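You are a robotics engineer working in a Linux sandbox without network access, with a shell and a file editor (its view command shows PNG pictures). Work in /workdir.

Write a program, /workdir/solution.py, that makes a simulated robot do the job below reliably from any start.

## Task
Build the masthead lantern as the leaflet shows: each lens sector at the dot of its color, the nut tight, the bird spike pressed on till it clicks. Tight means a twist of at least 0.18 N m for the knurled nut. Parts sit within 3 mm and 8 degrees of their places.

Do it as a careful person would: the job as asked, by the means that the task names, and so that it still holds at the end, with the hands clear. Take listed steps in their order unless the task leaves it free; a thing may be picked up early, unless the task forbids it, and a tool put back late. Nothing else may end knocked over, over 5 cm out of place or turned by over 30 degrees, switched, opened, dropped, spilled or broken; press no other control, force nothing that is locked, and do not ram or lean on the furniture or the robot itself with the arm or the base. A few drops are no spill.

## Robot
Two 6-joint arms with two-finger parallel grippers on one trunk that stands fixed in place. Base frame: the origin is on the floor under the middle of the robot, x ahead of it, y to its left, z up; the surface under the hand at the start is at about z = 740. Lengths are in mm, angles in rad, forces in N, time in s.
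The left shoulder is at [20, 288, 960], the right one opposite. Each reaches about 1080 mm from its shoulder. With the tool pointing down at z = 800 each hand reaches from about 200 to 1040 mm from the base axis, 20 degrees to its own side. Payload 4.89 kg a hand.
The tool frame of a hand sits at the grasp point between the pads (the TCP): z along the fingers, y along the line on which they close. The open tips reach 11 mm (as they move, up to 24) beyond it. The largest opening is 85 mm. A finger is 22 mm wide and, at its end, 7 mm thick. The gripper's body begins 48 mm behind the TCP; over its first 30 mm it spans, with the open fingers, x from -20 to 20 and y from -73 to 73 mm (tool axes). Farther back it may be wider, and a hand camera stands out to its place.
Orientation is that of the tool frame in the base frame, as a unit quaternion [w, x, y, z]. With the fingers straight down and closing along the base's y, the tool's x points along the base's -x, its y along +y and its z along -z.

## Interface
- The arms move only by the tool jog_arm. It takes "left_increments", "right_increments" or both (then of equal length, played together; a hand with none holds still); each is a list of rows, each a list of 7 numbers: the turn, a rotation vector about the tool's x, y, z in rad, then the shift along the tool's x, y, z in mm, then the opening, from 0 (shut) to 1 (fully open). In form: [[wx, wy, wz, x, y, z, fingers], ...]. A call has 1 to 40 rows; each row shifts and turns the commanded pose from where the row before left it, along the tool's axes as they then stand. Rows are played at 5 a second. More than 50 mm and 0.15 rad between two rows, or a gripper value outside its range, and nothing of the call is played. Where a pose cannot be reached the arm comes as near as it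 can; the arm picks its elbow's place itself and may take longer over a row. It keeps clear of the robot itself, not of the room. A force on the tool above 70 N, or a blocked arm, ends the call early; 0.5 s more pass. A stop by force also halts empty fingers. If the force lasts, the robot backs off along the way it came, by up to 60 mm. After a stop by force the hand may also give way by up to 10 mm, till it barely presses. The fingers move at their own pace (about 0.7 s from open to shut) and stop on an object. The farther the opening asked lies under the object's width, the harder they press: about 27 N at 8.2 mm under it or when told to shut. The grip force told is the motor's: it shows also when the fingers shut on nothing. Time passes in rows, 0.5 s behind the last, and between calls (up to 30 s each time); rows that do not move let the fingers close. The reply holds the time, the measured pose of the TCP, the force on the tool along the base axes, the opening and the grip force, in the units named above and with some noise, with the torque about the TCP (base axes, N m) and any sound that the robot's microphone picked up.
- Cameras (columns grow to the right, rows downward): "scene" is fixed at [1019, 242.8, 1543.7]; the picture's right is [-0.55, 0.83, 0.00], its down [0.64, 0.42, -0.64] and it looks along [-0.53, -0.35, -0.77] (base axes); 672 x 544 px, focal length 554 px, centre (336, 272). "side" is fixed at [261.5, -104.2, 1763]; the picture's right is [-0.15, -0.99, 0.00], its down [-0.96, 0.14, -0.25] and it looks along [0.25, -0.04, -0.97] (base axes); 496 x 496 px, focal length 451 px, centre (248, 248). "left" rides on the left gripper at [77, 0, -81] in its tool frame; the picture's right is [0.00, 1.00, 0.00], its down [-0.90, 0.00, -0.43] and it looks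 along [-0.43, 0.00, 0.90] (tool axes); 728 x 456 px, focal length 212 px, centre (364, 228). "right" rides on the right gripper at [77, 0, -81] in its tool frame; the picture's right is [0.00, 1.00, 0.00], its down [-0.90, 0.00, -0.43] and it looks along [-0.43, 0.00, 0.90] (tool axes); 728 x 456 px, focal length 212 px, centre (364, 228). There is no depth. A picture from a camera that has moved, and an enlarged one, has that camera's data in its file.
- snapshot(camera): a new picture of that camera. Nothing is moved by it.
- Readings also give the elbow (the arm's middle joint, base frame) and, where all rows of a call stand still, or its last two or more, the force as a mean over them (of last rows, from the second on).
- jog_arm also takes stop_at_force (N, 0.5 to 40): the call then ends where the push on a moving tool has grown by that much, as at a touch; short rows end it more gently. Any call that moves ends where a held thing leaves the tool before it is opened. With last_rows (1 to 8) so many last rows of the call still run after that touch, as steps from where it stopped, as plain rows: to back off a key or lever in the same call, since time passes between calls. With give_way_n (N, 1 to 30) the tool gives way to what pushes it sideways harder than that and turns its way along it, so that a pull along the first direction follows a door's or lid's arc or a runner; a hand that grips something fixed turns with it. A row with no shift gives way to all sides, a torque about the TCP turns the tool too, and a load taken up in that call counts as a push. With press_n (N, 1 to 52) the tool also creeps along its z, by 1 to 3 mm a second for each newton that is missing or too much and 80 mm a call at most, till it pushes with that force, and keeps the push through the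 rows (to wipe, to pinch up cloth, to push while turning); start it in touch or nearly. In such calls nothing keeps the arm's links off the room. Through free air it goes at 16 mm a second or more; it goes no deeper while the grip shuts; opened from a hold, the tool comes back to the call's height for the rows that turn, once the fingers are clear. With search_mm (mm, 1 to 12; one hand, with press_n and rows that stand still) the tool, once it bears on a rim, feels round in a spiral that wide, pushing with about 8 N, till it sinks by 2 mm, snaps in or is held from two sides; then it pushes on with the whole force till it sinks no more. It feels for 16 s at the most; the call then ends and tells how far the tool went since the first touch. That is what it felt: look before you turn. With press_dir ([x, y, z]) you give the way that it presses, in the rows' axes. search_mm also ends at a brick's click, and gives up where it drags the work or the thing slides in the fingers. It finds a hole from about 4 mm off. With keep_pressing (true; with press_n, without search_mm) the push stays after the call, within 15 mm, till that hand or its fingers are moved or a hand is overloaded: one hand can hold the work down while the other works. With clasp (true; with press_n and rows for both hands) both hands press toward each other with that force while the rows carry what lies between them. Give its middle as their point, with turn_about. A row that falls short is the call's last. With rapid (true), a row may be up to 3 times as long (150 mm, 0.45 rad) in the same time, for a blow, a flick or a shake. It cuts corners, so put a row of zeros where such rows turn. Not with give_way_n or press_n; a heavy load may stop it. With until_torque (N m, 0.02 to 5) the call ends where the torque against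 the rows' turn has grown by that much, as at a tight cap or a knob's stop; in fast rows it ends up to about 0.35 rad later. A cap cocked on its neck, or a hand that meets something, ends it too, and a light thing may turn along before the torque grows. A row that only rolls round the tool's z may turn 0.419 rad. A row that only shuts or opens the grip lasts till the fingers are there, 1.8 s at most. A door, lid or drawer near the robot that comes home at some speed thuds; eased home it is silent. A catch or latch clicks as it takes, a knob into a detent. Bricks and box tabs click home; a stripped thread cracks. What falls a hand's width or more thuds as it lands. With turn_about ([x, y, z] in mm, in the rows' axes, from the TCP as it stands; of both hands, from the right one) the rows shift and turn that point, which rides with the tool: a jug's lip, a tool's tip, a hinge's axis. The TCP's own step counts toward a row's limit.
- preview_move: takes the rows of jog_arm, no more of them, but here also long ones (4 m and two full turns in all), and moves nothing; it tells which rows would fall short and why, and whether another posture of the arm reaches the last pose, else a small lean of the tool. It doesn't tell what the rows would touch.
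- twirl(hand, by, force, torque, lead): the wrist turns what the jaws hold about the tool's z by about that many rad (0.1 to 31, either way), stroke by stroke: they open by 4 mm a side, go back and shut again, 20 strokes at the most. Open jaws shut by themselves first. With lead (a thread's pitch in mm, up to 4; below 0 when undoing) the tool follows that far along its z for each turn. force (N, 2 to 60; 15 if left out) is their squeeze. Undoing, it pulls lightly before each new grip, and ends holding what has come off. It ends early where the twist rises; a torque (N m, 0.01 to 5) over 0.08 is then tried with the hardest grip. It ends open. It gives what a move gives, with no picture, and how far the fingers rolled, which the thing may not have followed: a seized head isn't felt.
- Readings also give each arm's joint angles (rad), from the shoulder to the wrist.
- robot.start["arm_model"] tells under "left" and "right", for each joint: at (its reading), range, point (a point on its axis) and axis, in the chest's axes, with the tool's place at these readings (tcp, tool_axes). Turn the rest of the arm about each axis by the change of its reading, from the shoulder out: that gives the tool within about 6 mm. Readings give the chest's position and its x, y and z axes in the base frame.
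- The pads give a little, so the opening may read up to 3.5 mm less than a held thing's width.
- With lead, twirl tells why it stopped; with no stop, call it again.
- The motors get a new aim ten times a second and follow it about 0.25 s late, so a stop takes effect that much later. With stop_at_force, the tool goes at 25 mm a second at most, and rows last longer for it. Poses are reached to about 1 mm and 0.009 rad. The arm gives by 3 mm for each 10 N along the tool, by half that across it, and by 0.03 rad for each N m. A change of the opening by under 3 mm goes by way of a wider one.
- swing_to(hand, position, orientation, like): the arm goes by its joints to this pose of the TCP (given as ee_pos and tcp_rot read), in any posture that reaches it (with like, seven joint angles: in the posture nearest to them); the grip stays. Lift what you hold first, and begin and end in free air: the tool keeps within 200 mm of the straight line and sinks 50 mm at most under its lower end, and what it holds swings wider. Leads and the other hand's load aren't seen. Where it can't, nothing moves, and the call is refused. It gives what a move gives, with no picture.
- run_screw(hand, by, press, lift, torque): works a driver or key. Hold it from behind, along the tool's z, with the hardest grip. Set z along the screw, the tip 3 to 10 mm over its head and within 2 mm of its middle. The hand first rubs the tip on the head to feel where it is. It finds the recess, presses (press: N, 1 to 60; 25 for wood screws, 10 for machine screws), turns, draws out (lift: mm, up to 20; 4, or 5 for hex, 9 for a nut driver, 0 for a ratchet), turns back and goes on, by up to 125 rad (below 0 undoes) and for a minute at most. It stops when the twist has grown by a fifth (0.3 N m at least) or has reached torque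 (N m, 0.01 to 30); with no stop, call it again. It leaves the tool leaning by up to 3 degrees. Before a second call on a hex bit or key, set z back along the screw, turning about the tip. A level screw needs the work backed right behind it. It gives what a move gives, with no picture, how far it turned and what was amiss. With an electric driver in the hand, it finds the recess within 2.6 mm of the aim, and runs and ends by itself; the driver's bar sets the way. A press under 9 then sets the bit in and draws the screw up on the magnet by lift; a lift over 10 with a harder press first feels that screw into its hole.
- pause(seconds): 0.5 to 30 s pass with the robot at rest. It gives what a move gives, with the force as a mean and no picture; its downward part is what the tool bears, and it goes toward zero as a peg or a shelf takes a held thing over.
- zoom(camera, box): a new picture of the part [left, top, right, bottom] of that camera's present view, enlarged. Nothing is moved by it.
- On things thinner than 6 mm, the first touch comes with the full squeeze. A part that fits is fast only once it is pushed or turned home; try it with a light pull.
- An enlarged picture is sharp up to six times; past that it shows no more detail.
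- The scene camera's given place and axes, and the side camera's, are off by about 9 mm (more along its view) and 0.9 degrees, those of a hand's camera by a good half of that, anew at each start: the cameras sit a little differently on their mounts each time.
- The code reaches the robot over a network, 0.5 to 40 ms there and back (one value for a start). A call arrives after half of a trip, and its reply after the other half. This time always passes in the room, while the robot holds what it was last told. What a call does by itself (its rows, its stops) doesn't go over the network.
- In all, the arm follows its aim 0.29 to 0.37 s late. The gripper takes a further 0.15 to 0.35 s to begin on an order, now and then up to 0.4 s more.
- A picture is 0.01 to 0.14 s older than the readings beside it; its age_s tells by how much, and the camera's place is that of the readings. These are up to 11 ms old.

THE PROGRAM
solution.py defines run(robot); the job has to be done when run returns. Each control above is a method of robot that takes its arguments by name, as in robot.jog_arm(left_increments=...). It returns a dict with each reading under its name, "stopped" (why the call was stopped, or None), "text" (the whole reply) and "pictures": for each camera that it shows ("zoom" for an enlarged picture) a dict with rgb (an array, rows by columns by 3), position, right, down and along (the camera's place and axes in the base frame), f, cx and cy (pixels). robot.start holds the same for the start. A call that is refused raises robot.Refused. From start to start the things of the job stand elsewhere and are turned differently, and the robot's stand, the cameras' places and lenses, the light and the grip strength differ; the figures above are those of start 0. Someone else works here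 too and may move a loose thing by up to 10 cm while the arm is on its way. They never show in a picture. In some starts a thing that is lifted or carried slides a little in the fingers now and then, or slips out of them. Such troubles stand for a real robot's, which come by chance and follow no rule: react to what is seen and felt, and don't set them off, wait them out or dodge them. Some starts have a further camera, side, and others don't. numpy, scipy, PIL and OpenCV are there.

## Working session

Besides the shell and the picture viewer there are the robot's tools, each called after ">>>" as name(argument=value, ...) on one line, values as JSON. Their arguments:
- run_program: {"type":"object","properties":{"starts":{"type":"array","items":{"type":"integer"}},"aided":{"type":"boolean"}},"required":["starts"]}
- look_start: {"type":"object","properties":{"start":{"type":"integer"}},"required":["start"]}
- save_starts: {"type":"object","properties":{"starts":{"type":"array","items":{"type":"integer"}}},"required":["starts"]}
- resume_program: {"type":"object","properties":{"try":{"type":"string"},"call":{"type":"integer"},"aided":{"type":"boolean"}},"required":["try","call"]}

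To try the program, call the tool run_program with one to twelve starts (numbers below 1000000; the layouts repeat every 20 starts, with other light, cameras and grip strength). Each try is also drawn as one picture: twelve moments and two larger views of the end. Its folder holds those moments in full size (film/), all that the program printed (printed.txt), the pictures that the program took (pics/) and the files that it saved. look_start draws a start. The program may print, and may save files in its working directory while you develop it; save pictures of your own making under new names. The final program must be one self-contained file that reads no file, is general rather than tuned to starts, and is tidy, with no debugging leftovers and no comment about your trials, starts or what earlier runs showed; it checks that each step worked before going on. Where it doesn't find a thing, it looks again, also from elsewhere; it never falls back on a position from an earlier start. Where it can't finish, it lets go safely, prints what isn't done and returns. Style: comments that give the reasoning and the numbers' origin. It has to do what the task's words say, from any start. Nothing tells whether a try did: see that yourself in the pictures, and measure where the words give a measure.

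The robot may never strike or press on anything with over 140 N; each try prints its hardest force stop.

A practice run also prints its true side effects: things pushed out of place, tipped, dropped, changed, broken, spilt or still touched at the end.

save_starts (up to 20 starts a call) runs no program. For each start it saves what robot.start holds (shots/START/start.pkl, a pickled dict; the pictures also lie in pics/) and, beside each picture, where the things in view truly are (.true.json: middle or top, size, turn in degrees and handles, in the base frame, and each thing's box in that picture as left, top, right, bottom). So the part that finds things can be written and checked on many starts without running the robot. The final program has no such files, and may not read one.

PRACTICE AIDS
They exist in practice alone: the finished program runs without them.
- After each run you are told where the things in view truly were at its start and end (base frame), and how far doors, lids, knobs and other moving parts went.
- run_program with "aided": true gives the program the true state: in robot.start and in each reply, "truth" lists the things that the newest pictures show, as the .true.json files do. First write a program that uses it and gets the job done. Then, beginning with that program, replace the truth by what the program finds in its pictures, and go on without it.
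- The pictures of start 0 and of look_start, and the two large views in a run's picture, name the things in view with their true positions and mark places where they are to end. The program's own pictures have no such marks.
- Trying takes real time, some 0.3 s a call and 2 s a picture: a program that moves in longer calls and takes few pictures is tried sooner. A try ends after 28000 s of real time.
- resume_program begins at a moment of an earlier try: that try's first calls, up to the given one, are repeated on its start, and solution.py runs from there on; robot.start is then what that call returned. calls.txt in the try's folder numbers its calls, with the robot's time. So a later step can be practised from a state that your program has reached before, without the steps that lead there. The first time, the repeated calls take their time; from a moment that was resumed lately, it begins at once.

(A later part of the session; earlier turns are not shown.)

```bash
cd /workdir; ls; ls dev; wc -l dev/*.py; cat dev/motion.py
```

```text
dev
pics
runs
shots
solution.py
start0
v
__pycache__
aided1.py
cal0.py
data.py
det.pkl
lg.py
lib0.py
mont.py
motion.py
mounts.pkl
ortho.py
proxy.py
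t_cal.py
t_col.py
t_det.py
t_map.py
t_sec.py
vision.py
  172 dev/aided1.py
   37 dev/cal0.py
   38 dev/data.py
   15 dev/lg.py
   90 dev/lib0.py
   14 dev/mont.py
  142 dev/motion.py
   21 dev/ortho.py
   23 dev/proxy.py
   29 dev/t_cal.py
   18 dev/t_col.py
   26 dev/t_det.py
   24 dev/t_map.py
   33 dev/t_sec.py
  298 dev/vision.py
  980 total
import numpy as np
from scipy.spatial.transform import Rotation

UP = np.array([0.0, 0.0, 1.0])
deg = np.radians

def spin(vector):
    return Rotation.from_rotvec(vector).as_matrix()

def rotvec(matrix):
    return Rotation.from_matrix(matrix).as_rotvec()

def heading(angle):
    return np.array([np.cos(angle), np.sin(angle), 0.0])

def wrap(angle):
    return (angle + np.pi) % (2 * np.pi) - np.pi

def tool_axes(yaw, lean=0.0):
    """Fingers down, camera behind the heading `yaw`; `lean` swings the fingertips forward."""
    return spin(UP * yaw) @ np.diag([-1.0, 1.0, -1.0]) @ spin([0.0, -lean, 0.0])

def yaw_and_lean(axes):
    yaw = np.arctan2(-axes[0, 1], axes[1, 1])
    return yaw, np.arctan2(axes[:, 2] @ heading(yaw), -axes[2, 2])

def fingertip(width):
    sine = width / 114.3 - 0.092
    return 24.3 - 57.15 * (1 - np.sqrt(1 - sine ** 2))

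def gripper_hull(width):
    half = width / 2
    boxes = [(-11, 11, half, half + 13, -15, fingertip(width)),
             (-14, 14, half, 35 + 0.37 * width, -40, -15),
             (-20, 20, 0, 60 + 0.15 * width, -80, -48),
             (-52, 37, 0, 37, -120, -80),
             (37, 100, 0, 25, -120, -80),
             (-37, 37, 0, 37, -240, -120)]
    points = np.vstack([
        np.stack(np.meshgrid(*(np.linspace(a, b, int((b - a) / 10) + 2)
                               for a, b in zip(box[::2], box[1::2]))), -1).reshape(-1, 3)
        for box in boxes])
    return np.vstack([points, points * [1, -1, 1]])

class Arm:
    def __init__(self, robot, side):
        self.robot, self.side = robot, side
        self.sign = 1 if side == "left" else -1
        start = robot.start
        self.pivot = np.add(start["chest position"],
                            np.array(start["arm_model"][side]["point"][0]) @ start["chest axes"])
        self.opening = 85.0
        self.read(start)
        self.resync()

    def read(self, reply):
        w, x, y, z = reply[self.side + "_tcp_rot"]
        self.axes = Rotation.from_quat([x, y, z, w]).as_matrix()
        self.pos = np.array(reply[self.side + "_ee_pos"], float)
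        self.force = np.array(reply[self.side + "_force"], float)
        self.torque = np.array(reply[self.side + "_torque"], float)
        self.width = reply[self.side + "_width"]
        self.reply = reply
        return reply

    def resync(self):
        self.aim_pos, self.aim_axes = self.pos.copy(), self.axes.copy()

    def azimuth(self, pos, axes):
        out = (pos - 242 * axes[:, 2] - self.pivot)[:2]
        return np.arctan2(out[1], out[0]) + self.sign * np.arcsin(min(1, 134 / np.linalg.norm(out)))

    def posture(self, pos, axes):
        """Stretch from shoulder to wrist, roll of the last joint and height of the wrist."""
        across = heading(self.azimuth(pos, axes) + np.pi / 2)
        link = np.cross(axes[:, 2], across)
        link /= np.linalg.norm(link)
        wrist = pos - 242 * axes[:, 2] - 100 * link
        offset = wrist - self.pivot
        stretch = np.linalg.norm(offset - across * (offset @ across))
        return stretch, np.arctan2(axes[:, 1] @ link, -axes[:, 0] @ link), wrist[2]

    def reaches(self, pos, axes):
        stretch, roll, _ = self.posture(pos, axes)
        return 170 < stretch < 805 and abs(roll) < 2.95

    def row_to(self, pos, axes):
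        row = [*rotvec(self.aim_axes.T @ axes), *(self.aim_axes.T @ (pos - self.aim_pos)), self.opening / 85]
        self.aim_pos, self.aim_axes = np.array(pos, float), axes
        return [float(v) for v in row]

    def rows_to(self, pos, axes=None, step=40.0):
        axes = self.aim_axes if axes is None else axes
        begin, ends = self.aim_pos, []
        for p, a in ((begin, self.aim_axes), (pos, axes)):
            yaw, lean = yaw_and_lean(a)
            middle = self.azimuth(p, a)
            ends.append(np.array([middle + wrap(yaw - middle), lean]))
        count = int(max(np.linalg.norm(pos - begin) / step, np.linalg.norm(ends[1] - ends[0]) / 0.13)) + 1
        rows = [self.row_to(begin + (pos - begin) * f, tool_axes(*(ends[0] + (ends[1] - ends[0]) * f)))
                for f in np.arange(1, count) / count]
        return rows + [self.row_to(pos, axes)]

    def rest(self, count):
        return [[0.0] * 6 + [float(self.opening / 85)]] * count

    def play(self, rows, **options):
        """True if all rows were played and the hand is where it was sent."""
        for first in range(0, len(rows), 40):
            reply = self.read(self.robot.jog_arm(**{self.side + "_increments": rows[first:first + 40]}, **options))
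            if (reply["stopped"] or np.linalg.norm(self.pos - self.aim_pos) > 6
                    or np.linalg.norm(rotvec(self.axes.T @ self.aim_axes)) > 0.05):
                self.resync()
                return False
        return True

    def move(self, pos, axes=None, step=40.0, **options):
        return self.play(self.rows_to(pos, axes, step) + self.rest(1), **options)

    def travel(self, pos, axes, height):
        rows = []
        if self.aim_pos[2] < height - 1:
            rows += self.rows_to(np.array([*self.aim_pos[:2], height]))
        rows += self.rows_to(np.array([*pos[:2], max(height, pos[2])]), axes)
        if pos[2] < height:
            rows += self.rows_to(pos, axes)
        return self.play(rows + self.rest(1))

    def settle(self, pos, axes, tolerance=0.5):
        arrived = self.move(pos, axes)
        for _ in range(3):
            error = (pos - self.pos) * [1, 1, 0]
            if not arrived or np.linalg.norm(error) < tolerance:
                break
            aim = self.aim_pos + 0.3 * error
            self.play(self.rows_to(aim + 5 * UP) + self.rest(1) + self.rows_to(aim) + self.rest(1))
        return arrived

    def grip(self, opening):
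        self.opening = float(np.clip(opening, 0, 85))
        self.play(self.rest(3))
        return self.width
```

```bash
cd /workdir; cat dev/vision.py
```

```text
import cv2
from scipy.optimize import least_squares
from scipy.spatial import cKDTree
from motion import *

class Pose:
    def __init__(self, pos, axes=np.eye(3)):
        self.pos, self.axes = np.array(pos, float), axes

    def __matmul__(self, other):
        return Pose(self.out(other.pos), self.axes @ other.axes)

    def out(self, points):
        return points @ self.axes.T + self.pos

    def into(self, points):
        return (points - self.pos) @ self.axes

    def inverse(self):
        return Pose(-self.pos @ self.axes, self.axes.T)

    def shifted(self, by):
        return Pose(self.pos + by, self.axes)

    def turned(self, by, about):
        turn = spin(by)
        return Pose(about + turn @ (self.pos - about), turn @ self.axes)

    @property
    def yaw(self):
        return np.arctan2(self.axes[1, 0], self.axes[0, 0])

    @property
    def tilt(self):
        return np.arccos(np.clip(self.axes[2, 2], -1, 1))

def circle(radius, z, centre=(0.0, 0.0), half=np.pi):
    count = max(20, int(2 * half * radius / 1.5))
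    angle = (np.arange(count) + 0.5) / count * 2 * half - half
    cos, sin = np.cos(angle), np.sin(angle)
    return np.c_[centre[0] + radius * cos, centre[1] + radius * sin, z + 0 * cos, -sin, cos, 0 * cos]

def line(a, b):
    length = np.linalg.norm(np.subtract(b, a))
    points = np.linspace(a, b, int(length / 1.5) + 4)[1:-1]
    return np.c_[points, np.tile(np.subtract(b, a) / length, (len(points), 1))]

class Shape:
    """A body of revolution, or a slice of one, given by its section as (radius, height) corners."""

    def __init__(self, section, half=np.pi, marks=(), rims=None):
        section = np.array(section, float)
        self.radius, self.height = section.max(0)
        self.half = half
        self.sides = list(zip(section, np.roll(section, -1, 0))) if rims is None else []
        self.solid = np.zeros((int(self.height * 5) + 3, int(self.radius * 5) + 3), np.uint8)
        cv2.fillPoly(self.solid, [np.round(section * 5 + [0, 1]).astype(np.int32)], 1)
        self.solid = cv2.erode(self.solid, np.ones((3, 3), np.uint8))
        edges = [circle(r, z, half=half) for r, z in (section if rims is None else rims) if r > 0]
        self.middle = np.array([0.0, 0.0, self.height / 2])
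        if half < np.pi:
            self.middle[0] = (self.radius + section[:, 0].min() * np.cos(half)) / 2
            edges += [line(heading(end) * a[0] + UP * a[1], heading(end) * b[0] + UP * b[1])
                      for a, b in self.sides for end in (-half, half)]
        self.edges = np.vstack(edges + list(marks))
        rows, columns = np.nonzero(self.solid)
        some = np.linspace(0, len(rows) - 1, 60).astype(int)
        angle = (np.arange(60) * 0.618 % 1 * 2 - 1) * half
        self.body = np.c_[columns[some] * np.cos(angle), columns[some] * np.sin(angle), rows[some] - 1] / 5

    def contains(self, points):
        x, y, z = np.moveaxis(points, -1, 0)
        row = np.clip(np.round(z * 5 + 1), 0, self.solid.shape[0] - 1).astype(int)
        column = np.clip(np.round(np.hypot(x, y) * 5), 0, self.solid.shape[1] - 1).astype(int)
        return (self.solid[row, column] > 0) & (np.abs(np.arctan2(y, x)) < self.half - 0.01 * (self.half < np.pi))

    def outline(self, eye):
        """Points and directions of the edges that can be seen from `eye` (the shape's own frame)."""
        edges = [self.edges]
        for a, b in self.sides:
            run, rise = b - a
            if rise > 2:
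                cosine = (a[0] + run / rise * (eye[2] - a[1])) / (np.hypot(*eye[:2]) + 1e-9)
                for angle in np.arccos(cosine) * np.array([-1, 1]) if abs(cosine) < 1 else ():
                    angle = wrap(angle + np.arctan2(eye[1], eye[0]))
                    if abs(angle) <= self.half:
                        edges.append(line(heading(angle) * a[0] + UP * a[1], heading(angle) * b[0] + UP * b[1]))
        edges = np.vstack(edges)
        rays = eye - edges[:, :3]
        rays /= np.linalg.norm(rays, axis=1, keepdims=True)
        hidden = self.contains(edges[:, None, :3] + rays[:, None] * np.geomspace(1, 70, 36)[:, None]).any(1)
        return edges[~hidden]

def sample(image, pixels):
    flat = pixels.reshape(-1, pixels.shape[-2], 2).astype(np.float32)
    values = np.concatenate([cv2.remap(image, flat[i:i + 30000], None, cv2.INTER_LINEAR)
                             for i in range(0, len(flat), 30000)])
    return values.reshape(pixels.shape[:-1] + image.shape[2:])

def doubled(vectors):
    """A direction and its opposite are the same edge, so they are compared at twice their angle."""
    x, y = np.moveaxis(vectors, -1, 0)
    return np.stack([x * x - y * y, 2 * x * y], -1) / (x * x + y * y + 1e-12)[..., None]

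TINT = np.float32([[-1, 0, 1], [-0.5, 1, -0.5]]) + np.float32([[0.26], [-0.055]]) / 3

class View:
    """A picture with its camera and its edges."""

    def __init__(self, picture, mount=np.zeros(6)):
        left, _, right = np.linalg.svd(np.array([picture[k] for k in ("right", "down", "along")]).T)
        self.nominal = Pose(picture["position"], left @ right)
        self.remount(mount)
        self.focal, self.centre = picture["f"], np.array([picture["cx"], picture["cy"]]) - 0.5
        self.colour = cv2.GaussianBlur(np.log(picture["rgb"].astype(np.float32) + 12), (0, 0), 1.0)
        self.tint = self.colour @ TINT.T
        dx, dy = (cv2.Sobel(self.colour, cv2.CV_32F, *order, scale=1 / 8) for order in ((1, 0), (0, 1)))
        strongest = np.argmax(dx ** 2 + dy ** 2, axis=2)[..., None]
        dx, dy = (np.take_along_axis(d, strongest, 2)[..., 0] for d in (dx, dy))
        slope = np.hypot(dx, dy)
        floor = max(2.5 * np.median(slope), 0.006)
        rows, columns = np.nonzero(cv2.Canny((dx * 1e4).astype(np.int16), (dy * 1e4).astype(np.int16),
                                             floor * 1e4, floor * 2e4, L2gradient=True))
        across = np.c_[dx[rows, columns], dy[rows, columns]] / slope[rows, columns, None]
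        pixels = np.c_[columns, rows]
        before, at, after = sample(slope, pixels[:, None] + across[:, None] * [[-1], [0], [1]]).T
        shift = np.clip((after - before) / (2 * (2 * at - before - after) + 1e-9), -0.6, 0.6)
        self.points, self.slants = pixels + across * shift[:, None], -doubled(across)
        self.field = np.zeros(slope.shape + (2,), np.float32)
        self.field[rows, columns] = self.slants
        self.trees = {}

    def remount(self, mount):
        self.camera = self.nominal @ Pose(mount[:3], spin(mount[3:]))

    def project(self, points):
        seen = self.camera.into(points)
        return self.centre + self.focal * seen[..., :2] / np.maximum(seen[..., 2:], 1)

    def hit(self, pixel, z):
        ray = self.camera.axes @ np.append((pixel - self.centre) / self.focal, 1)
        return self.camera.pos + ray * (z - self.camera.pos[2]) / ray[2]

    def shows(self, pixels, border=2):
        return ((pixels > border) & (pixels < np.array(self.field.shape[1::-1]) - 1 - border)).all(-1)

    def scale(self, point):
        return self.focal / self.camera.into(point)[2]

    def trace(self, shape, pose):
        edges = shape.outline(pose.into(self.camera.pos))
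        points = pose.out(edges[:, :3])
        pixels = self.project(points)
        along = self.project(points + 0.1 * edges[:, 3:] @ pose.axes.T) - pixels
        length = np.linalg.norm(along, axis=1)
        keep = length > 0.025 * self.scale(pose.pos)
        return points[keep], pixels[keep], along[keep] / length[keep, None]

    def nearest(self, pixels, along, reach):
        """For each outline point, the nearest edge that runs the same way within some 20 degrees."""
        if reach not in self.trees:
            self.trees[reach] = cKDTree(np.c_[self.points, self.slants * reach * 1.4])
        distance, index = self.trees[reach].query(np.c_[pixels, doubled(along) * reach * 1.4],
                                                  distance_upper_bound=reach)
        found = np.isfinite(distance)
        return found, self.points[index[found]]

def fit(view, shape, pose, freedom, reaches=(5, 3, 2, 1.5)):
    """Pull the outline onto the picture's edges. The rows of `freedom` are the likely errors (shift, turn)."""
    gone = np.zeros(len(freedom))
    for reach in reaches:
        points, pixels, along = view.trace(shape, pose)
        middle = pose.out(shape.middle)
        normal = along[:, ::-1] * [1, -1]
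        moves = freedom[:, None, :3] + np.cross(freedom[:, None, 3:], points - middle)
        slopes = ((view.project(points + 0.01 * moves) - pixels) * normal).sum(-1).T * 100
        step = np.zeros(len(freedom))
        for _ in range(4):
            found, edge = view.nearest(pixels + normal * (slopes @ step)[:, None], along, reach)
            gap, slope = ((edge - pixels[found]) * normal[found]).sum(1), slopes[found]
            weight = 0.3 / (1 + ((gap - slope @ step) / (0.4 * reach)) ** 2)
            step = np.linalg.solve((slope.T * weight) @ slope + np.eye(len(step)), (slope.T * weight) @ gap - gone)
        gone += step
        twist = step @ freedom
        pose = pose.turned(twist[3:], middle).shifted(twist[:3])
    _, pixels, along = view.trace(shape, pose)
    return pose, view.nearest(pixels, along, 1.5)[0].mean()

def sweep(view, shape, pose, shifts, blur):
    """How well the outline lies on edges after each of the shifts; `blur` in mm."""
    points, _, along = view.trace(shape, pose)
    some = np.linspace(0, len(points) - 1, 80).astype(int)
    sigma = max(1.0, blur * view.scale(pose.pos))
    if ("field", round(sigma)) not in view.trees:
        view.trees["field", round(sigma)] = cv2.GaussianBlur(view.field, (0, 0), round(sigma)) * round(sigma) * 2.5
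    values = sample(view.trees["field", round(sigma)], view.project(points[some] + shifts[:, None]))
    return np.minimum((values * doubled(along[some])).sum(-1), 1).mean(1)

def grid(reach, step, first=np.eye(3)[0], second=np.eye(3)[1]):
    ticks = np.arange(-int(reach / step), int(reach / step) + 1) * step
    return (ticks[:, None, None] * first + ticks[None, :, None] * second).reshape(-1, 3)

def freedom(x=0, y=0, z=0, tilt=0, yaw=0):
    return np.diag([x, y, z, tilt, tilt, yaw]).astype(float)

DOTS = dict(red=deg(56.25), green=deg(-56.25), white=np.pi)
def mirrored(half, height):
    """A section whose upper half is the mirror image of the lower one, given from outside to inside."""
    outer, inner = half
    return (outer + [(r, height - z) for r, z in outer[::-1]]
            + [(r, height - z) for r, z in inner] + inner[::-1])

LENS = [(25.2, 0), (26, 1.2)], [(23.6, 0), (22.5, 1.5)]
SHAPES = dict(
    base=Shape([(0, 0), (46, 0), (46, 6), (30, 6), (30, 22), (26, 22), (26, 59), (0, 59)], rims=[(45.6, 5.5)],
               marks=[circle(5, 6.4, 38 * heading(a)) for a in DOTS.values()]),
    driver=Shape(mirrored(([(14, 0), (15, 1.3)], [(4.5, 0), (3.3, 1.2)]), 22), marks=[circle(7, 22), circle(9, 22)]),
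    core=Shape(mirrored(([(9.5, 0), (10, 0.7)], [(4.5, 0), (3.3, 1.2)]), 22)),
    deck=Shape(mirrored(([(20.1, 0), (22, 1.9), (22, 5), (28.4, 5), (29, 5.7)], [(4.5, 0), (3.4, 1.3)]), 19)),
    anchor=Shape(mirrored(LENS, 33)),
    hood=Shape([(20.1, 0), (22, 1.9), (22, 5), (28.4, 5), (29, 5.7), (29, 12), (27, 14), (3.4, 14), (3.4, 1.3), (4.5, 0)]),
    nut=Shape(mirrored(([(12.3, 0), (13, 1)], [(3.5, 0)]), 11)),
    spike=Shape([(9, 0), (9, 14.3), (7.5, 15.8), (3.2, 15.8), (1.1, 52), (0, 52), (0, 0)]),
    red=Shape(mirrored(LENS, 44), deg(52.7)),
    white=Shape(mirrored(LENS, 44), deg(64)))
SHAPES["green"] = SHAPES["red"]

TINTS = dict(base=(-0.55, -0.16, -0.06, 0.12), hood=(-0.55, -0.13, -0.06, 0.12), driver=(0.35, 2, -0.2, 0.2),
             core=(-0.45, -0.1, -0.1, 0.12), spike=(-0.4, -0.1, -0.06, 0.06), white=(-0.3, -0.05, -0.08, 0.05),
             anchor=(-0.2, -0.02, -0.06, 0.05), deck=(-0.35, 0.45, -0.1, 0.05),
             nut=(-2.5, -0.6, 0.12, 0.6), red=(-3, -0.35, -1.5, -0.15), green=(-0.4, 1, 0.12, 2))

def tinted(tint, kind):
    low, high, least, most = TINTS[kind]
    return (tint[..., 0] > low) & (tint[..., 0] < high) & (tint[..., 1] > least) & (tint[..., 1] < most)

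def stands_out(view, table_z):
    """Pixels that differ in tint from the table top around them."""
    if not hasattr(view, "foreground"):
        scale = view.scale(view.hit(np.array(view.tint.shape[1::-1]) / 2, table_z))
        small = cv2.resize(view.tint, None, fx=0.2 / scale, fy=0.2 / scale, interpolation=cv2.INTER_AREA)
        bare = (np.abs(small) < [0.08, 0.05]).all(-1).astype(np.float32)
        share = cv2.GaussianBlur(bare, (0, 0), 6)
        around = cv2.GaussianBlur(small * bare[..., None], (0, 0), 6) / (share[..., None] + 0.02)
        around, share = (cv2.resize(a, view.tint.shape[1::-1]) for a in (around, share))
        differs = np.linalg.norm(cv2.GaussianBlur(view.tint, (0, 0), 0.6 * scale) - around, axis=2)
        view.foreground = (differs > 0.045) & (share > 0.2)
    return view.foreground

def resting(kind, fallen):
    """The ways a part can lie on a table, its middle over the origin, and the turns worth trying for each."""
    shape = SHAPES[kind]
    around = deg(np.arange(0, 360, 10))
    ways = [(0, around if shape.half < np.pi or kind == "base" else [0])]
    if fallen and shape.half < np.pi:
        ways += [(np.pi / 2, around[:18]), (-np.pi / 2, around[:18])]
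    elif fallen:
        ways += [(np.pi, [0])] * (kind in ("driver", "hood"))
        ways += [(np.pi / 2, around)] * (kind not in ("deck", "hood"))
    for pitch, turns in ways:
        axes = spin([0, pitch, 0])
        middle = axes @ shape.middle
        pose = Pose([-middle[0], -middle[1], -(shape.edges[:, :3] @ axes[2]).min()], axes)
        yield [pose.turned(UP * turn, 0 * UP) for turn in turns]

def on_table(kind, pose):
    turns = SHAPES[kind].half < np.pi or kind == "base" or abs(pose.axes[2, 2]) < 0.9
    return freedom(2, 2, yaw=0.1 * turns)

def detect(view, kind, table_z, fallen=False, near=None, within=0):
    """Every (support, pose) at which a part of this kind may be resting on the table."""
    shape, found = SHAPES[kind], []
    scale = view.scale(view.hit(np.array(view.tint.shape[1::-1]) / 2, table_z))
    mask = (stands_out(view, table_z) & tinted(view.tint, kind)).astype(np.uint8)
    mask = cv2.morphologyEx(mask, cv2.MORPH_CLOSE, np.ones((int(4 * scale) | 1,) * 2, np.uint8))
    count, _, boxes, _ = cv2.connectedComponentsWithStats(mask)
    for left, top, wide, high, area in boxes[1:]:
        size = max(wide, high) / scale
        if area < 30 * scale ** 2 or not 0.5 * shape.radius < size < 200:
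            continue
        for poses in resting(kind, fallen):
            z = table_z + poses[0].out(shape.middle)[2]
            spot = view.hit(np.array([left + wide / 2, top + high / 2]), z)
            spot[2] = table_z
            reach = abs(size / 2 - shape.radius) + 10
            shifts = grid(reach, 1.5)
            if near is not None:
                shifts = shifts[np.linalg.norm((spot + shifts - near)[:, :2], axis=1) < within]
            if not len(shifts):
                continue
            scores = np.array([sweep(view, shape, pose.shifted(spot), shifts, 1.0) for pose in poses])
            which, where = np.unravel_index(np.argmax(scores), scores.shape)
            pose = poses[which].shifted(spot + shifts[where])
            pose, support = fit(view, shape, pose, on_table(kind, pose))
            tint = np.median(sample(view.tint, view.project(pose.out(shape.body))), axis=0)
            if support > 0.3 and tinted(tint, kind):
                found.append((support, pose))
    return sorted(found, key=lambda item: -item[0])
```

```bash
cd /workdir; cat dev/aided1.py; cat dev/proxy.py; cat dev/data.py; cat dev/t_det.py; cat dev/t_cal.py; cat dev/lg.py; cat dev/mont.py
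```

```text
import sys; sys.path.insert(0,'/workdir/dev')
from motion import *
from proxy import *
np.set_printoptions(precision=2,suppress=True)
TZ=740.
DISC=dict(driver=(30,22,10),core=(20,22,10),deck=(58,19,4),anchor=(52,33,16),hood=(58,14,3.5),nut=(26,11,2),spike=(18,52,3))
SECT=dict(red=(56.25,6,41,15.2),green=(-56.25,6,41,15.2),white=(180,8,47,10.9))
def cam(A):
    return A.pos+A.axes@[77.2,0,-81.4],A.axes@np.array([[0,1,0],[-.903,0,-.4297],[-.4297,0,.903]]).T
def run(robot):
    R=Proxy(robot)
    try: job(R)
    except Exception: traceback.print_exc()
    R.dump()
def job(R):
    arms=[Arm(R,'left'),Arm(R,'right')]
    known={};held=[None]
    def upd():
        for t in R.truth or []:
            n=t['name']
            if n=='lamp core':
                c=np.array(t['centre']);ks=[k for k in('lamp core1','lamp core2') if k in known]
                k=min(ks,key=lambda k:np.linalg.norm(c-known[k]['centre'])) if ks else None
                if k is None or (len(ks)<2 and np.linalg.norm(c-known[k]['centre'])>5): k='lamp core%d'%(len(ks)+1)
                if held[0] and 'core' in held[0] and np.linalg.norm(c-cur[0].pos)<50: k=held[0]
                n=k
            known[n]=t
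    def get(name): return known[[k for k in known if name in k and not(name=='base' and 0)][0]]
    def sh(name):
        t=get(name);return f"{name} {t['centre']} y{t['yaw']} t{t['tilt']} z{t['foot_top_z']}"
    def look(A,P,z,tag):
        R.tag=tag;c,M=cam(A);d=M.T@(P-c);u=np.array([364,228])+212*d[:2]/d[2];h=np.array([364,228])/z
        u=np.clip(u,h,[728,456]-h)
        R.zoom(camera=A.side,box=[float(v) for v in(*(u-h),*(u+h))]);R.log[-1].update(pos=A.pos,axes=A.axes,width=A.width,side=A.side);upd()
    upd()
    def park(A):
        p=np.array([400,A.sign*580,1040.])
        if np.linalg.norm(A.pos-p)>10 and not A.travel(p,tool_axes(0),TZ+240): print('park failed',A.reply['stopped'])
    def other(A): return arms[A is arms[0]]
    park(arms[1]);park(arms[0])
    for A in arms:
        park(other(A))
        ys=(450,150) if A.sign>0 else (-450,-150)
        for j,y in enumerate(ys):
            for x in (280,510,740)[::1-2*j]:
                A.travel(np.array([x+20,y,TZ+370]),tool_axes(0),TZ+300);look(A,np.array([x,y,TZ]),3,'survey')
    def base():
        t=get('base');return np.array([*t['centre'][:2],TZ]),deg(t['yaw']-90)
    done=set()
    def room(p,ax,w,skip):
        H=p+gripper_hull(w)@ax.T;obs=[]
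        for k,t in known.items():
            c=t['centre']
            if k=='leaflet':
                n=heading(deg(t['yaw']+90));e=np.cross(UP,n)
                for s in np.arange(-210,211,20):
                    for d in (0,40,80,120): obs.append((*(c+n*(d-96+20)+e*s)[:2],20,TZ+(d+40)*1.7))
            elif 'base' in k: obs+=[(*c[:2],46,TZ+6),(*c[:2],30,TZ+111),(*c[:2],13,TZ+134)]
            elif skip not in k and k not in done: obs.append((*c[:2],max(t['size'][:2])/2,t['foot_top_z'][1]))
        o=np.array(obs);d=np.linalg.norm(H[:,None,:2]-o[:,:2],axis=2)-o[:,2]
        return np.maximum(d,H[:,2:]-o[:,3]).min()
    cal=set();cur=[arms[1]]
    def choose(c):
        b,_=base();cost=lambda A:max(abs(np.linalg.norm((q-A.pivot)[:2])-585) for q in(c,b))
        A=cur[0] if cost(cur[0])<255 else min(arms,key=cost)
        cur[0]=A;park(other(A))
        if A.side not in cal:
            cal.add(A.side);az=A.azimuth(b,tool_axes(0))
            for yaw,lean,h in((0,0,180),(100,-25,180),(100,20,190),(-100,20,190),(-100,-25,180),(0,0,300)):
                ax=tool_axes(az+deg(yaw),deg(lean));p=b-ax[:,2]*h
                if A.reaches(p,ax):
                    A.travel(p,ax,TZ+160);look(A,b+UP*6,3.5,'cal')
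        return A
    def lost(A,w,name):
        if A.width>w-5: return False
        R.snapshot(camera='scene');upd();look(A,np.array([*A.pos[:2],TZ]),1.5,'lost '+name);print('LOST',R.t,A.pos,A.width,sh(name));return True
    def part(name,seat=None):
        key=[k for k in known if name in k][0]
        for attempt in range(4):
            held[0]=None
            t=get(name);c=np.array([*t['centre'][:2],TZ])
            if t['tilt']>10 or t['foot_top_z'][0]<735: print('FALLEN',sh(name));return
            A=choose(c);b,bow=base();A.opening=85
            A.travel(c+UP*185,tool_axes(0),TZ+185);look(A,c+UP*15,2,'find '+name)
            t2=get(name)
            if t2['centre']!=t['centre']: print('MOVED1',R.t,t['centre'],t['yaw'],sh(name));continue
            if name in SECT:
                dot,half,w,rc=SECT[name];a=deg(t['yaw']);a2=bow+deg(dot);g=c+heading(a)*(half-25.6+rc)+UP*38;opts=[]
                for k,(dy,l) in enumerate(((np.pi,15),(0,-15))):
                    ax=tool_axes(a+dy,deg(l));ax2=tool_axes(a2+dy,deg(l));p=g-ax[:,2]*fingertip(w);p2=b+heading(a2)*(rc+.1)+UP*54-ax2[:,2]*fingertip(w)
                    opts.append((min(room(p,ax,w+16,name),20)-2*k-100*(not(A.reaches(p,ax) and A.reaches(p2,ax2) and A.reaches(p2+UP*130,ax2))),p,ax,p2,ax2))
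                sc,p,ax,p2,ax2=max(opts,key=lambda o:o[0]);H=44;below=p[2]-TZ
                if sc<10: print('tight',name,[round(o[0]) for o in opts])
            else:
                w,H,tz=DISC[name.rstrip('12')];below=tz+fingertip(w);p=c+UP*below
                sc,yaw=max((min(room(p,tool_axes(y),w+18,name),15)-abs(y)*2,y) for y in deg(np.arange(-90,91,15)))
                if sc<8: print('tight',name,sc)
                ax=ax2=tool_axes(yaw);p2=b+UP*(seat+below)
            A.opening=w+18
            A.travel(p+UP*60,ax,TZ+185);look(A,c+UP*H/2,4,'near '+name)
            t2=get(name)
            if t2['centre']!=t['centre']: print('MOVED2',R.t,t['centre'],t['yaw'],sh(name));continue
            A.settle(p+UP*(H+3-(below-fingertip(w))),ax)
            if not A.move(A.aim_pos-UP*(H+3-(below-fingertip(w))),stop_at_force=8): print('bump',name,A.force)
            A.grip(0);w0=A.width;held[0]=key
            mid=lambda:A.pos-UP*(below-H/2)
            look(A,mid(),3.5,'gripped '+name);t0=get(name);rel0=A.axes.T@(t0['centre']-A.pos)
            if A.width<w-5: print('MISSED',sh(name));A.grip(w+18);A.move(A.aim_pos+UP*100);continue
            R.tag='carry '+name
            ok=A.travel(np.array([*p2[:2],TZ+146+below]),ax2,TZ+146+below)
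            if not ok: print('carry stop',name,R.t,A.pos,R.log[-1]['msg'][:150])
            if lost(A,w,name): continue
            look(A,mid(),3.5,'held '+name);t1=get(name);rel=A.axes.T@(t1['centre']-A.pos)
            d=rel-rel0
            if np.linalg.norm(d)>1.4 or t1['tilt']>1: print('SLID',name,R.t,d,t1['tilt'],w0,A.width)
            else: d*=0
            look(A,b+UP*6,3.5,'base '+name);b2,bow2=base()
            if np.linalg.norm(b2-b)>0 or abs(wrap(bow2-bow))>.001: print('base moved',b2-b,np.degrees(wrap(bow2-bow)))
            p2=p2+b2-b-A.axes@d
            R.tag='place '+name
            if name in SECT:
                A.move(p2+UP*52+heading(a2)*3,ax2)
                if A.move(p2+UP*12+heading(a2)*3,stop_at_force=5):
                    A.settle(p2+UP*10,ax2);look(A,mid(),3.5,'over '+name);A.move(A.aim_pos-UP*10,stop_at_force=4)
                R.note('err',(A.pos-p2)@heading(a2),(A.pos-p2)@heading(a2+np.pi/2))
                pass;R.note('bottom',A.pos[2]-p2[2]+16)
                if lost(A,w,name): continue
                A.grip(A.width+8);A.move(A.aim_pos-ax2[:,2]*25)
            else:
                A.settle(p2+UP*(138-seat),ax2)
                for f in (5,8):
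                    ok=A.move(np.array([*A.aim_pos[:2],max(TZ+90,p2[2]-(3 if name=='spike' else 1))]),stop_at_force=f)
                    R.note('bottom',A.pos[2]-p2[2]+seat,A.force)
                    if ok or A.pos[2]-p2[2]<(8 if name=='nut' else 1.5):break
                if lost(A,w,name): continue
                A.grip(w+10)
            A.opening=min(85,w+30) if name not in SECT else A.opening
            A.move(np.array([*A.aim_pos[:2],TZ+(215 if name=='spike' else 175)]));A.grip(85)
            look(A,b+UP*((seat or 16)+H/2),3.5,'seated '+name);t=get(name)
            e=t['foot_top_z'][0]-TZ-(seat or 16)
            if abs(e)>1 and not(name=='nut' and e<8) or t['tilt']>1: print('UNSEATED',sh(name),sh('base'))
            done.add(key);held[0]=None;return
    part('driver',10);part('core1',32)
    for n in SECT: part(n)
    part('deck',55);part('core2',74);part('anchor',69);part('hood',97);part('nut',111)
    b,bow=base()
    T=min(arms,key=lambda A:abs(np.linalg.norm((b-A.pivot)[:2])-450));Hd=other(T)
    if T is not cur[0]: park(Hd);cur[0]=T
    R.tag='hold'
    z=get('nut')['foot_top_z'][0]
    T.opening=40;ax=tool_axes(T.azimuth(b,tool_axes(0)))
    pn=np.array([*b[:2],z+3.5+fingertip(26)])
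    T.travel(pn+UP*40,ax,TZ+185);T.settle(pn+UP*15,ax);T.move(T.aim_pos-UP*15,stop_at_force=5)
    az=Hd.azimuth(b,tool_axes(0));opts=[]
    for turn in np.arange(-40,41,10):
        ax=tool_axes(az+deg(turn),deg(45));p=b-heading(az+deg(turn))*20+UP*6-ax@[11,0,fingertip(66)]
        keep=known.pop('lantern base');r=room(p,ax,66,'base');known['lantern base']=keep
        opts.append((min(r,25)-abs(turn)/20-100*(not Hd.reaches(p,ax)),turn,p,ax))
    sc,turn,p,ax=max(opts,key=lambda o:o[0]);Hd.opening=66
    back=p+UP*6-ax[:,2]*110
    r1=Hd.travel(back,ax,TZ+200);r2=Hd.move(p+UP*6,ax);m=R.log[-1]['msg'][:100]
    Hd.move(Hd.aim_pos-UP*10,stop_at_force=4)
    if not(r1 and r2) or sc<10: print('hold',round(sc),turn,r1,r2,m)
    Hd.play(Hd.rest(6),press_n=20,press_dir=[float(v) for v in -ax.T@UP],keep_pressing=True);Hd.resync()
    R.tag='twirl'
    for i in range(4):
        T.read(R.twirl(hand=T.side,by=22,lead=1.0,torque=0.26));T.resync();m=R.log[-1]['msg']
        look(T,b+UP*115,3,'twirled');print(m[-50:],get('nut')['foot_top_z'],get('base')['yaw'])
        if 'tight' in m or T.reply['stopped']: break
    T.grip(45);T.move(T.aim_pos+UP*20);T.move(T.aim_pos+UP*30);Hd.read(T.reply);Hd.resync();Hd.move(Hd.aim_pos+UP*10);Hd.move(Hd.aim_pos+UP*5);Hd.move(back)
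    part('spike',125)
    park(cur[0]);print('end',R.t)
import pickle, numpy as np, traceback, time
class Proxy:
    """logs every call (dev only)"""
    def __init__(s,robot):
        s.r=robot;s.start=robot.start;s.Refused=robot.Refused;s.log=[];s.tag='';s.truth=robot.start.get('truth');s.n=0;s.t=0
    def __getattr__(s,name):
        def f(**k):
            r=getattr(s.r,name)(**k)
            e={a:b for a,b in r.items() if a not in('pictures','text')}
            e['msg']=' | '.join(l for l in r['text'].split('\n') if not l.startswith(('left_','right_','chest','t:')))
            e['call']=name;e['args']={a:(b if not a.endswith('increments') else len(b)) for a,b in k.items()};e['tag']=s.tag
            s.t=r.get('t',s.t)
            if r.get('pictures'):
                import cv2
                for c,p in r['pictures'].items():
                    s.n+=1;fn=f'i{s.n:03d}.png';cv2.imwrite(fn,p['rgb'][...,::-1],[cv2.IMWRITE_PNG_COMPRESSION,1])
                    e['pic']={a:b for a,b in p.items() if a!='rgb'};e['pic']['file']=fn
            if 'truth' in r: s.truth=r['truth']
            s.log.append(e);return r
        return f
    def note(s,*a,**k):
        s.log.append(dict(call='note',tag=s.tag,t=s.t,msg=' '.join(str(x) for x in a),**k))
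    def dump(s): pickle.dump(s.log,open('log.pkl','wb'))
import sys,os; sys.path.insert(0,'/workdir/dev')
from lg import load
from vision import *
import pickle
np.set_printoptions(precision=2,suppress=True,linewidth=160)
RUNS=['016_start1','016_start2']+[f'018_start{s}' for s in (0,3,4,5,6,7,8,9,10,11,12,13)]
def pic(run,e): return dict(e['pic'],rgb=cv2.imread(f"/workdir/runs/{run}/{e['pic']['file']}")[...,::-1])
def shots(run,tag): return [e for e in load(run) if 'pic' in e and e['tag'].startswith(tag) and 'side' in e]
def kindof(name):
    for k in ('base','driver','core','deck','anchor','hood','nut','spike','red','green','white'):
        if k in name.split(): return k
def tpose(t):
    k=kindof(t['name']);S=SHAPES[k];ax=spin(UP*deg(t['yaw']-90*(k=='base')));c=np.array(t['centre'])
    p=c-ax@S.middle;p[2]=t['foot_top_z'][0]
    return Pose(p,ax)
def truths(e,k): return [t for t in e['truth'] if kindof(t['name'])==k]
def draw(p,view,items,size=None,centre=None,out=300):
    im=((p['rgb']/255.)**.6*255).astype('u1');s=1;o=np.zeros(2)
    if size:
        c=view.project(centre);h=size*view.scale(centre);s=out/(2*h);o=c-h
        im=cv2.warpAffine(im,np.array([[s,0,-o[0]*s],[0,s,-o[1]*s]]),(out,out),flags=cv2.INTER_CUBIC)
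    im=np.ascontiguousarray(im)
    for S,P in items:
        _,px,al=view.trace(S,P);f,_=view.nearest(px,al,1.5)
        for u,g in zip(px,f): cv2.circle(im,tuple(((u-o)*s*16).astype(int)),12,(0,255,0) if g else (255,0,255),-1,cv2.LINE_AA,4)
    return im
def sheet(ims,cols,fn='/workdir/v/a.png'):
    ims=list(ims)+[ims[0]*0]*(-len(ims)%cols)
    cv2.imwrite(fn,np.vstack([np.hstack(ims[i:i+cols]) for i in range(0,len(ims),cols)])[...,::-1])
def text(im,s): cv2.putText(im,s,(3,13),0,.45,(255,255,0),1,cv2.LINE_AA);return im
MOUNT=pickle.load(open('/workdir/dev/mounts.pkl','rb')) if os.path.exists('/workdir/dev/mounts.pkl') else {}
_T={}
def tabletint(run,side):
    if (run,side) not in _T:
        _T[run,side]=np.median([np.log(pic(run,e)['rgb'][::6,::6].astype('f4')+12)@TINT.T for e in shots(run,'survey') if e['side']==side],axis=(0,1,2))
    return _T[run,side]
def mkview(run,e,cal=True):
    p=pic(run,e);v=View(p,MOUNT.get((run,e['side']),[np.zeros(6)])[0]*cal);v.tint-=tabletint(run,e['side']);v.p=p;return v
from data import *
import time
from multiprocessing import Pool
cv2.setNumThreads(1)
def one(run):
    out=[];t0=time.time()
    for e in shots(run,sys.argv[1]):
        v=mkview(run,e,sys.argv[1]!='survey')
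        for k in (SHAPES if sys.argv[1]=='survey' else [e['tag'].split()[1].rstrip('12')]):
            T=[(kindof(t['name']),tpose(t),t) for t in e['truth'] if kindof(t['name'])];hit=set()
            for s,P in detect(v,k,740):
                m=P.out(SHAPES[k].middle);d=[np.linalg.norm((m-t[2]['centre'])[:2]) for t in T];j=int(np.argmin(d)) if d else 0
                near=T[j][0] if d and d[j]<50 else '-';good=near==k and d[j]<(14 if sys.argv[1]=='survey' else 2) and (SHAPES[k].half>3 or abs(wrap(P.yaw-T[j][1].yaw))<.3)
                out.append((run,e['pic']['file'],k,s,good,near,P,tuple(T[j][2]['centre']) if d else None));hit.add(j if good else -1)
            for j,(kk,P,t) in enumerate(T):
                if kk==k and j not in hit and P.pos[2]==740 and t['tilt']==0 and v.shows(v.project(P.out(SHAPES[k].edges[:,:3]))).all(): out.append((run,e['pic']['file'],k,0,True,k,P,tuple(t['centre'])))
    return out,time.time()-t0
with Pool(2) as p: R=p.map(one,RUNS)
print([int(t) for _,t in R]);R=sum([r for r,_ in R],[]);pickle.dump(R,open('det.pkl','wb'))
for k in SHAPES:
    g={}
    for r in R:
        if r[2]==k and r[4]: key=r[0],r[1],r[7];g[key]=max(g.get(key,0),r[3])
    if not g: continue
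    b=sorted([(r[3],r[5]) for r in R if r[2]==k and not r[4]],reverse=True)
    print(k,len(g),np.sort(list(g.values()))[:6],'med %.2f'%np.median(list(g.values())),'| false',len(b),' '.join('%.2f%s'%x for x in b[:7]))
from data import *
B=SHAPES['base'];M={};ims=[]
marks=np.array([38*heading(a)+6.3*UP for a in DOTS.values()])
DOT=Shape([(0,0),(5,0),(5,.01)],rims=[(5,0)])
Z=[]
for run in RUNS:
    E=shots(run,'cal')
    for side in ('left','right'):
        es=[e for e in E if e['side']==side]
        if len(es)<4: continue
        ps=[pic(run,e) for e in es];V=[View(p) for p in ps];base=tpose(truths(es[-1],'base')[0]);mount=np.zeros(6)
        for it in range(2):
            obs=[]
            for v in V:
                v.remount(mount);P=base
                if it==0:
                    g=grid(12,1);P=base.shifted(g[np.argmax(sweep(v,B,base,g,1))])
                    P,s=fit(v,B,P,freedom(2,2,3,0,.03))
                for j,m in enumerate(marks):
                    D,s=fit(v,DOT,Pose(P.out(m)),freedom(2,2),(5,3,2))
                    if s>.7: obs.append((v,j,v.project(D.pos)))
            def res(x):
                for v in V: v.remount(x[:6])
                Q=Pose(x[6:9],spin(UP*x[9])).out(marks)
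                return np.concatenate([(v.project(Q[j])-o)/v.scale(Q[j])/.1 for v,j,o in obs]+[x[:3]/4,x[3:6]/.01])
            s=least_squares(res,np.r_[mount,base.pos,base.yaw],x_scale=[1,1,1,.01,.01,.01,1,1,1,.01],loss='soft_l1');x=s.x;mount=x[:6];base=Pose(x[6:9],spin(UP*x[9]))
        t=tpose(truths(es[-1],'base')[0]);M[run,side]=(mount,base)
        print(run[4:],side[0],len(obs),mount[:3],np.degrees(mount[3:]),base.pos-t.pos,round(np.degrees(wrap(base.yaw-t.yaw)),1),'rms %.2f'%(s.fun[:-6].std()*.1))
pickle.dump(M,open('mounts.pkl','wb'))
import pickle,sys,numpy as np
import re
def short(m): return re.sub(r"(left|right) joints allow[^|]*\|?|stopped in row|the force on the tool |; the commanded pose.*",'',m)[:110]
def load(run): return pickle.load(open(f'/workdir/runs/{run}/log.pkl','rb'))
if __name__=='__main__':
    L=load(sys.argv[1]);t0,t1=float(sys.argv[2]),float(sys.argv[3]);name=sys.argv[4] if len(sys.argv)>4 else None;t=0
    for i,e in enumerate(L):
        t=e.get('t',t)
        if not t0<=t<=t1: continue
        a=e.get('args',{});side='left' if any('left' in str(x) for x in list(a)+list(a.values())) else 'right'
        s=f"{t:.1f} {e['tag'][:14]} {e['call'][:4]} "+(e['pic']['file'] if 'pic' in e else '')
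        if side+'_ee_pos' in e: s+=f"{side[0]} {e[side+'_ee_pos']} F{e[side+'_force']} w{e[side+'_width']}"
        s+=' '+(short(e['msg']) if e['call']!='zoom' else '')
        if name and 'truth' in e: s+=' '+' '.join(f"{x['centre']} y{x['yaw']} t{x['tilt']}" for x in e['truth'] if name in x['name'])
        print(s.replace(', ',','))
import sys
from PIL import Image, ImageDraw
def mont(files,out,cols=3,w=None):
    ims=[Image.open(f).convert('RGB') for f in files]
    if w: ims=[i.resize((w,int(i.height*w/i.width)),Image.LANCZOS) for i in ims]
    W=max(i.width for i in ims);H=max(i.height for i in ims)
    rows=(len(ims)+cols-1)//cols
    M=Image.new('RGB',(W*cols,H*rows))
    for k,i in enumerate(ims):
        M.paste(i,((k%cols)*W,(k//cols)*H))
        ImageDraw.Draw(M).text(((k%cols)*W+3,(k//cols)*H+3),files[k][-36:],fill=(255,255,0))
    M.save(out)
if __name__=='__main__':
    mont(sys.argv[4:],sys.argv[1],int(sys.argv[2]),int(sys.argv[3]) or None)
```

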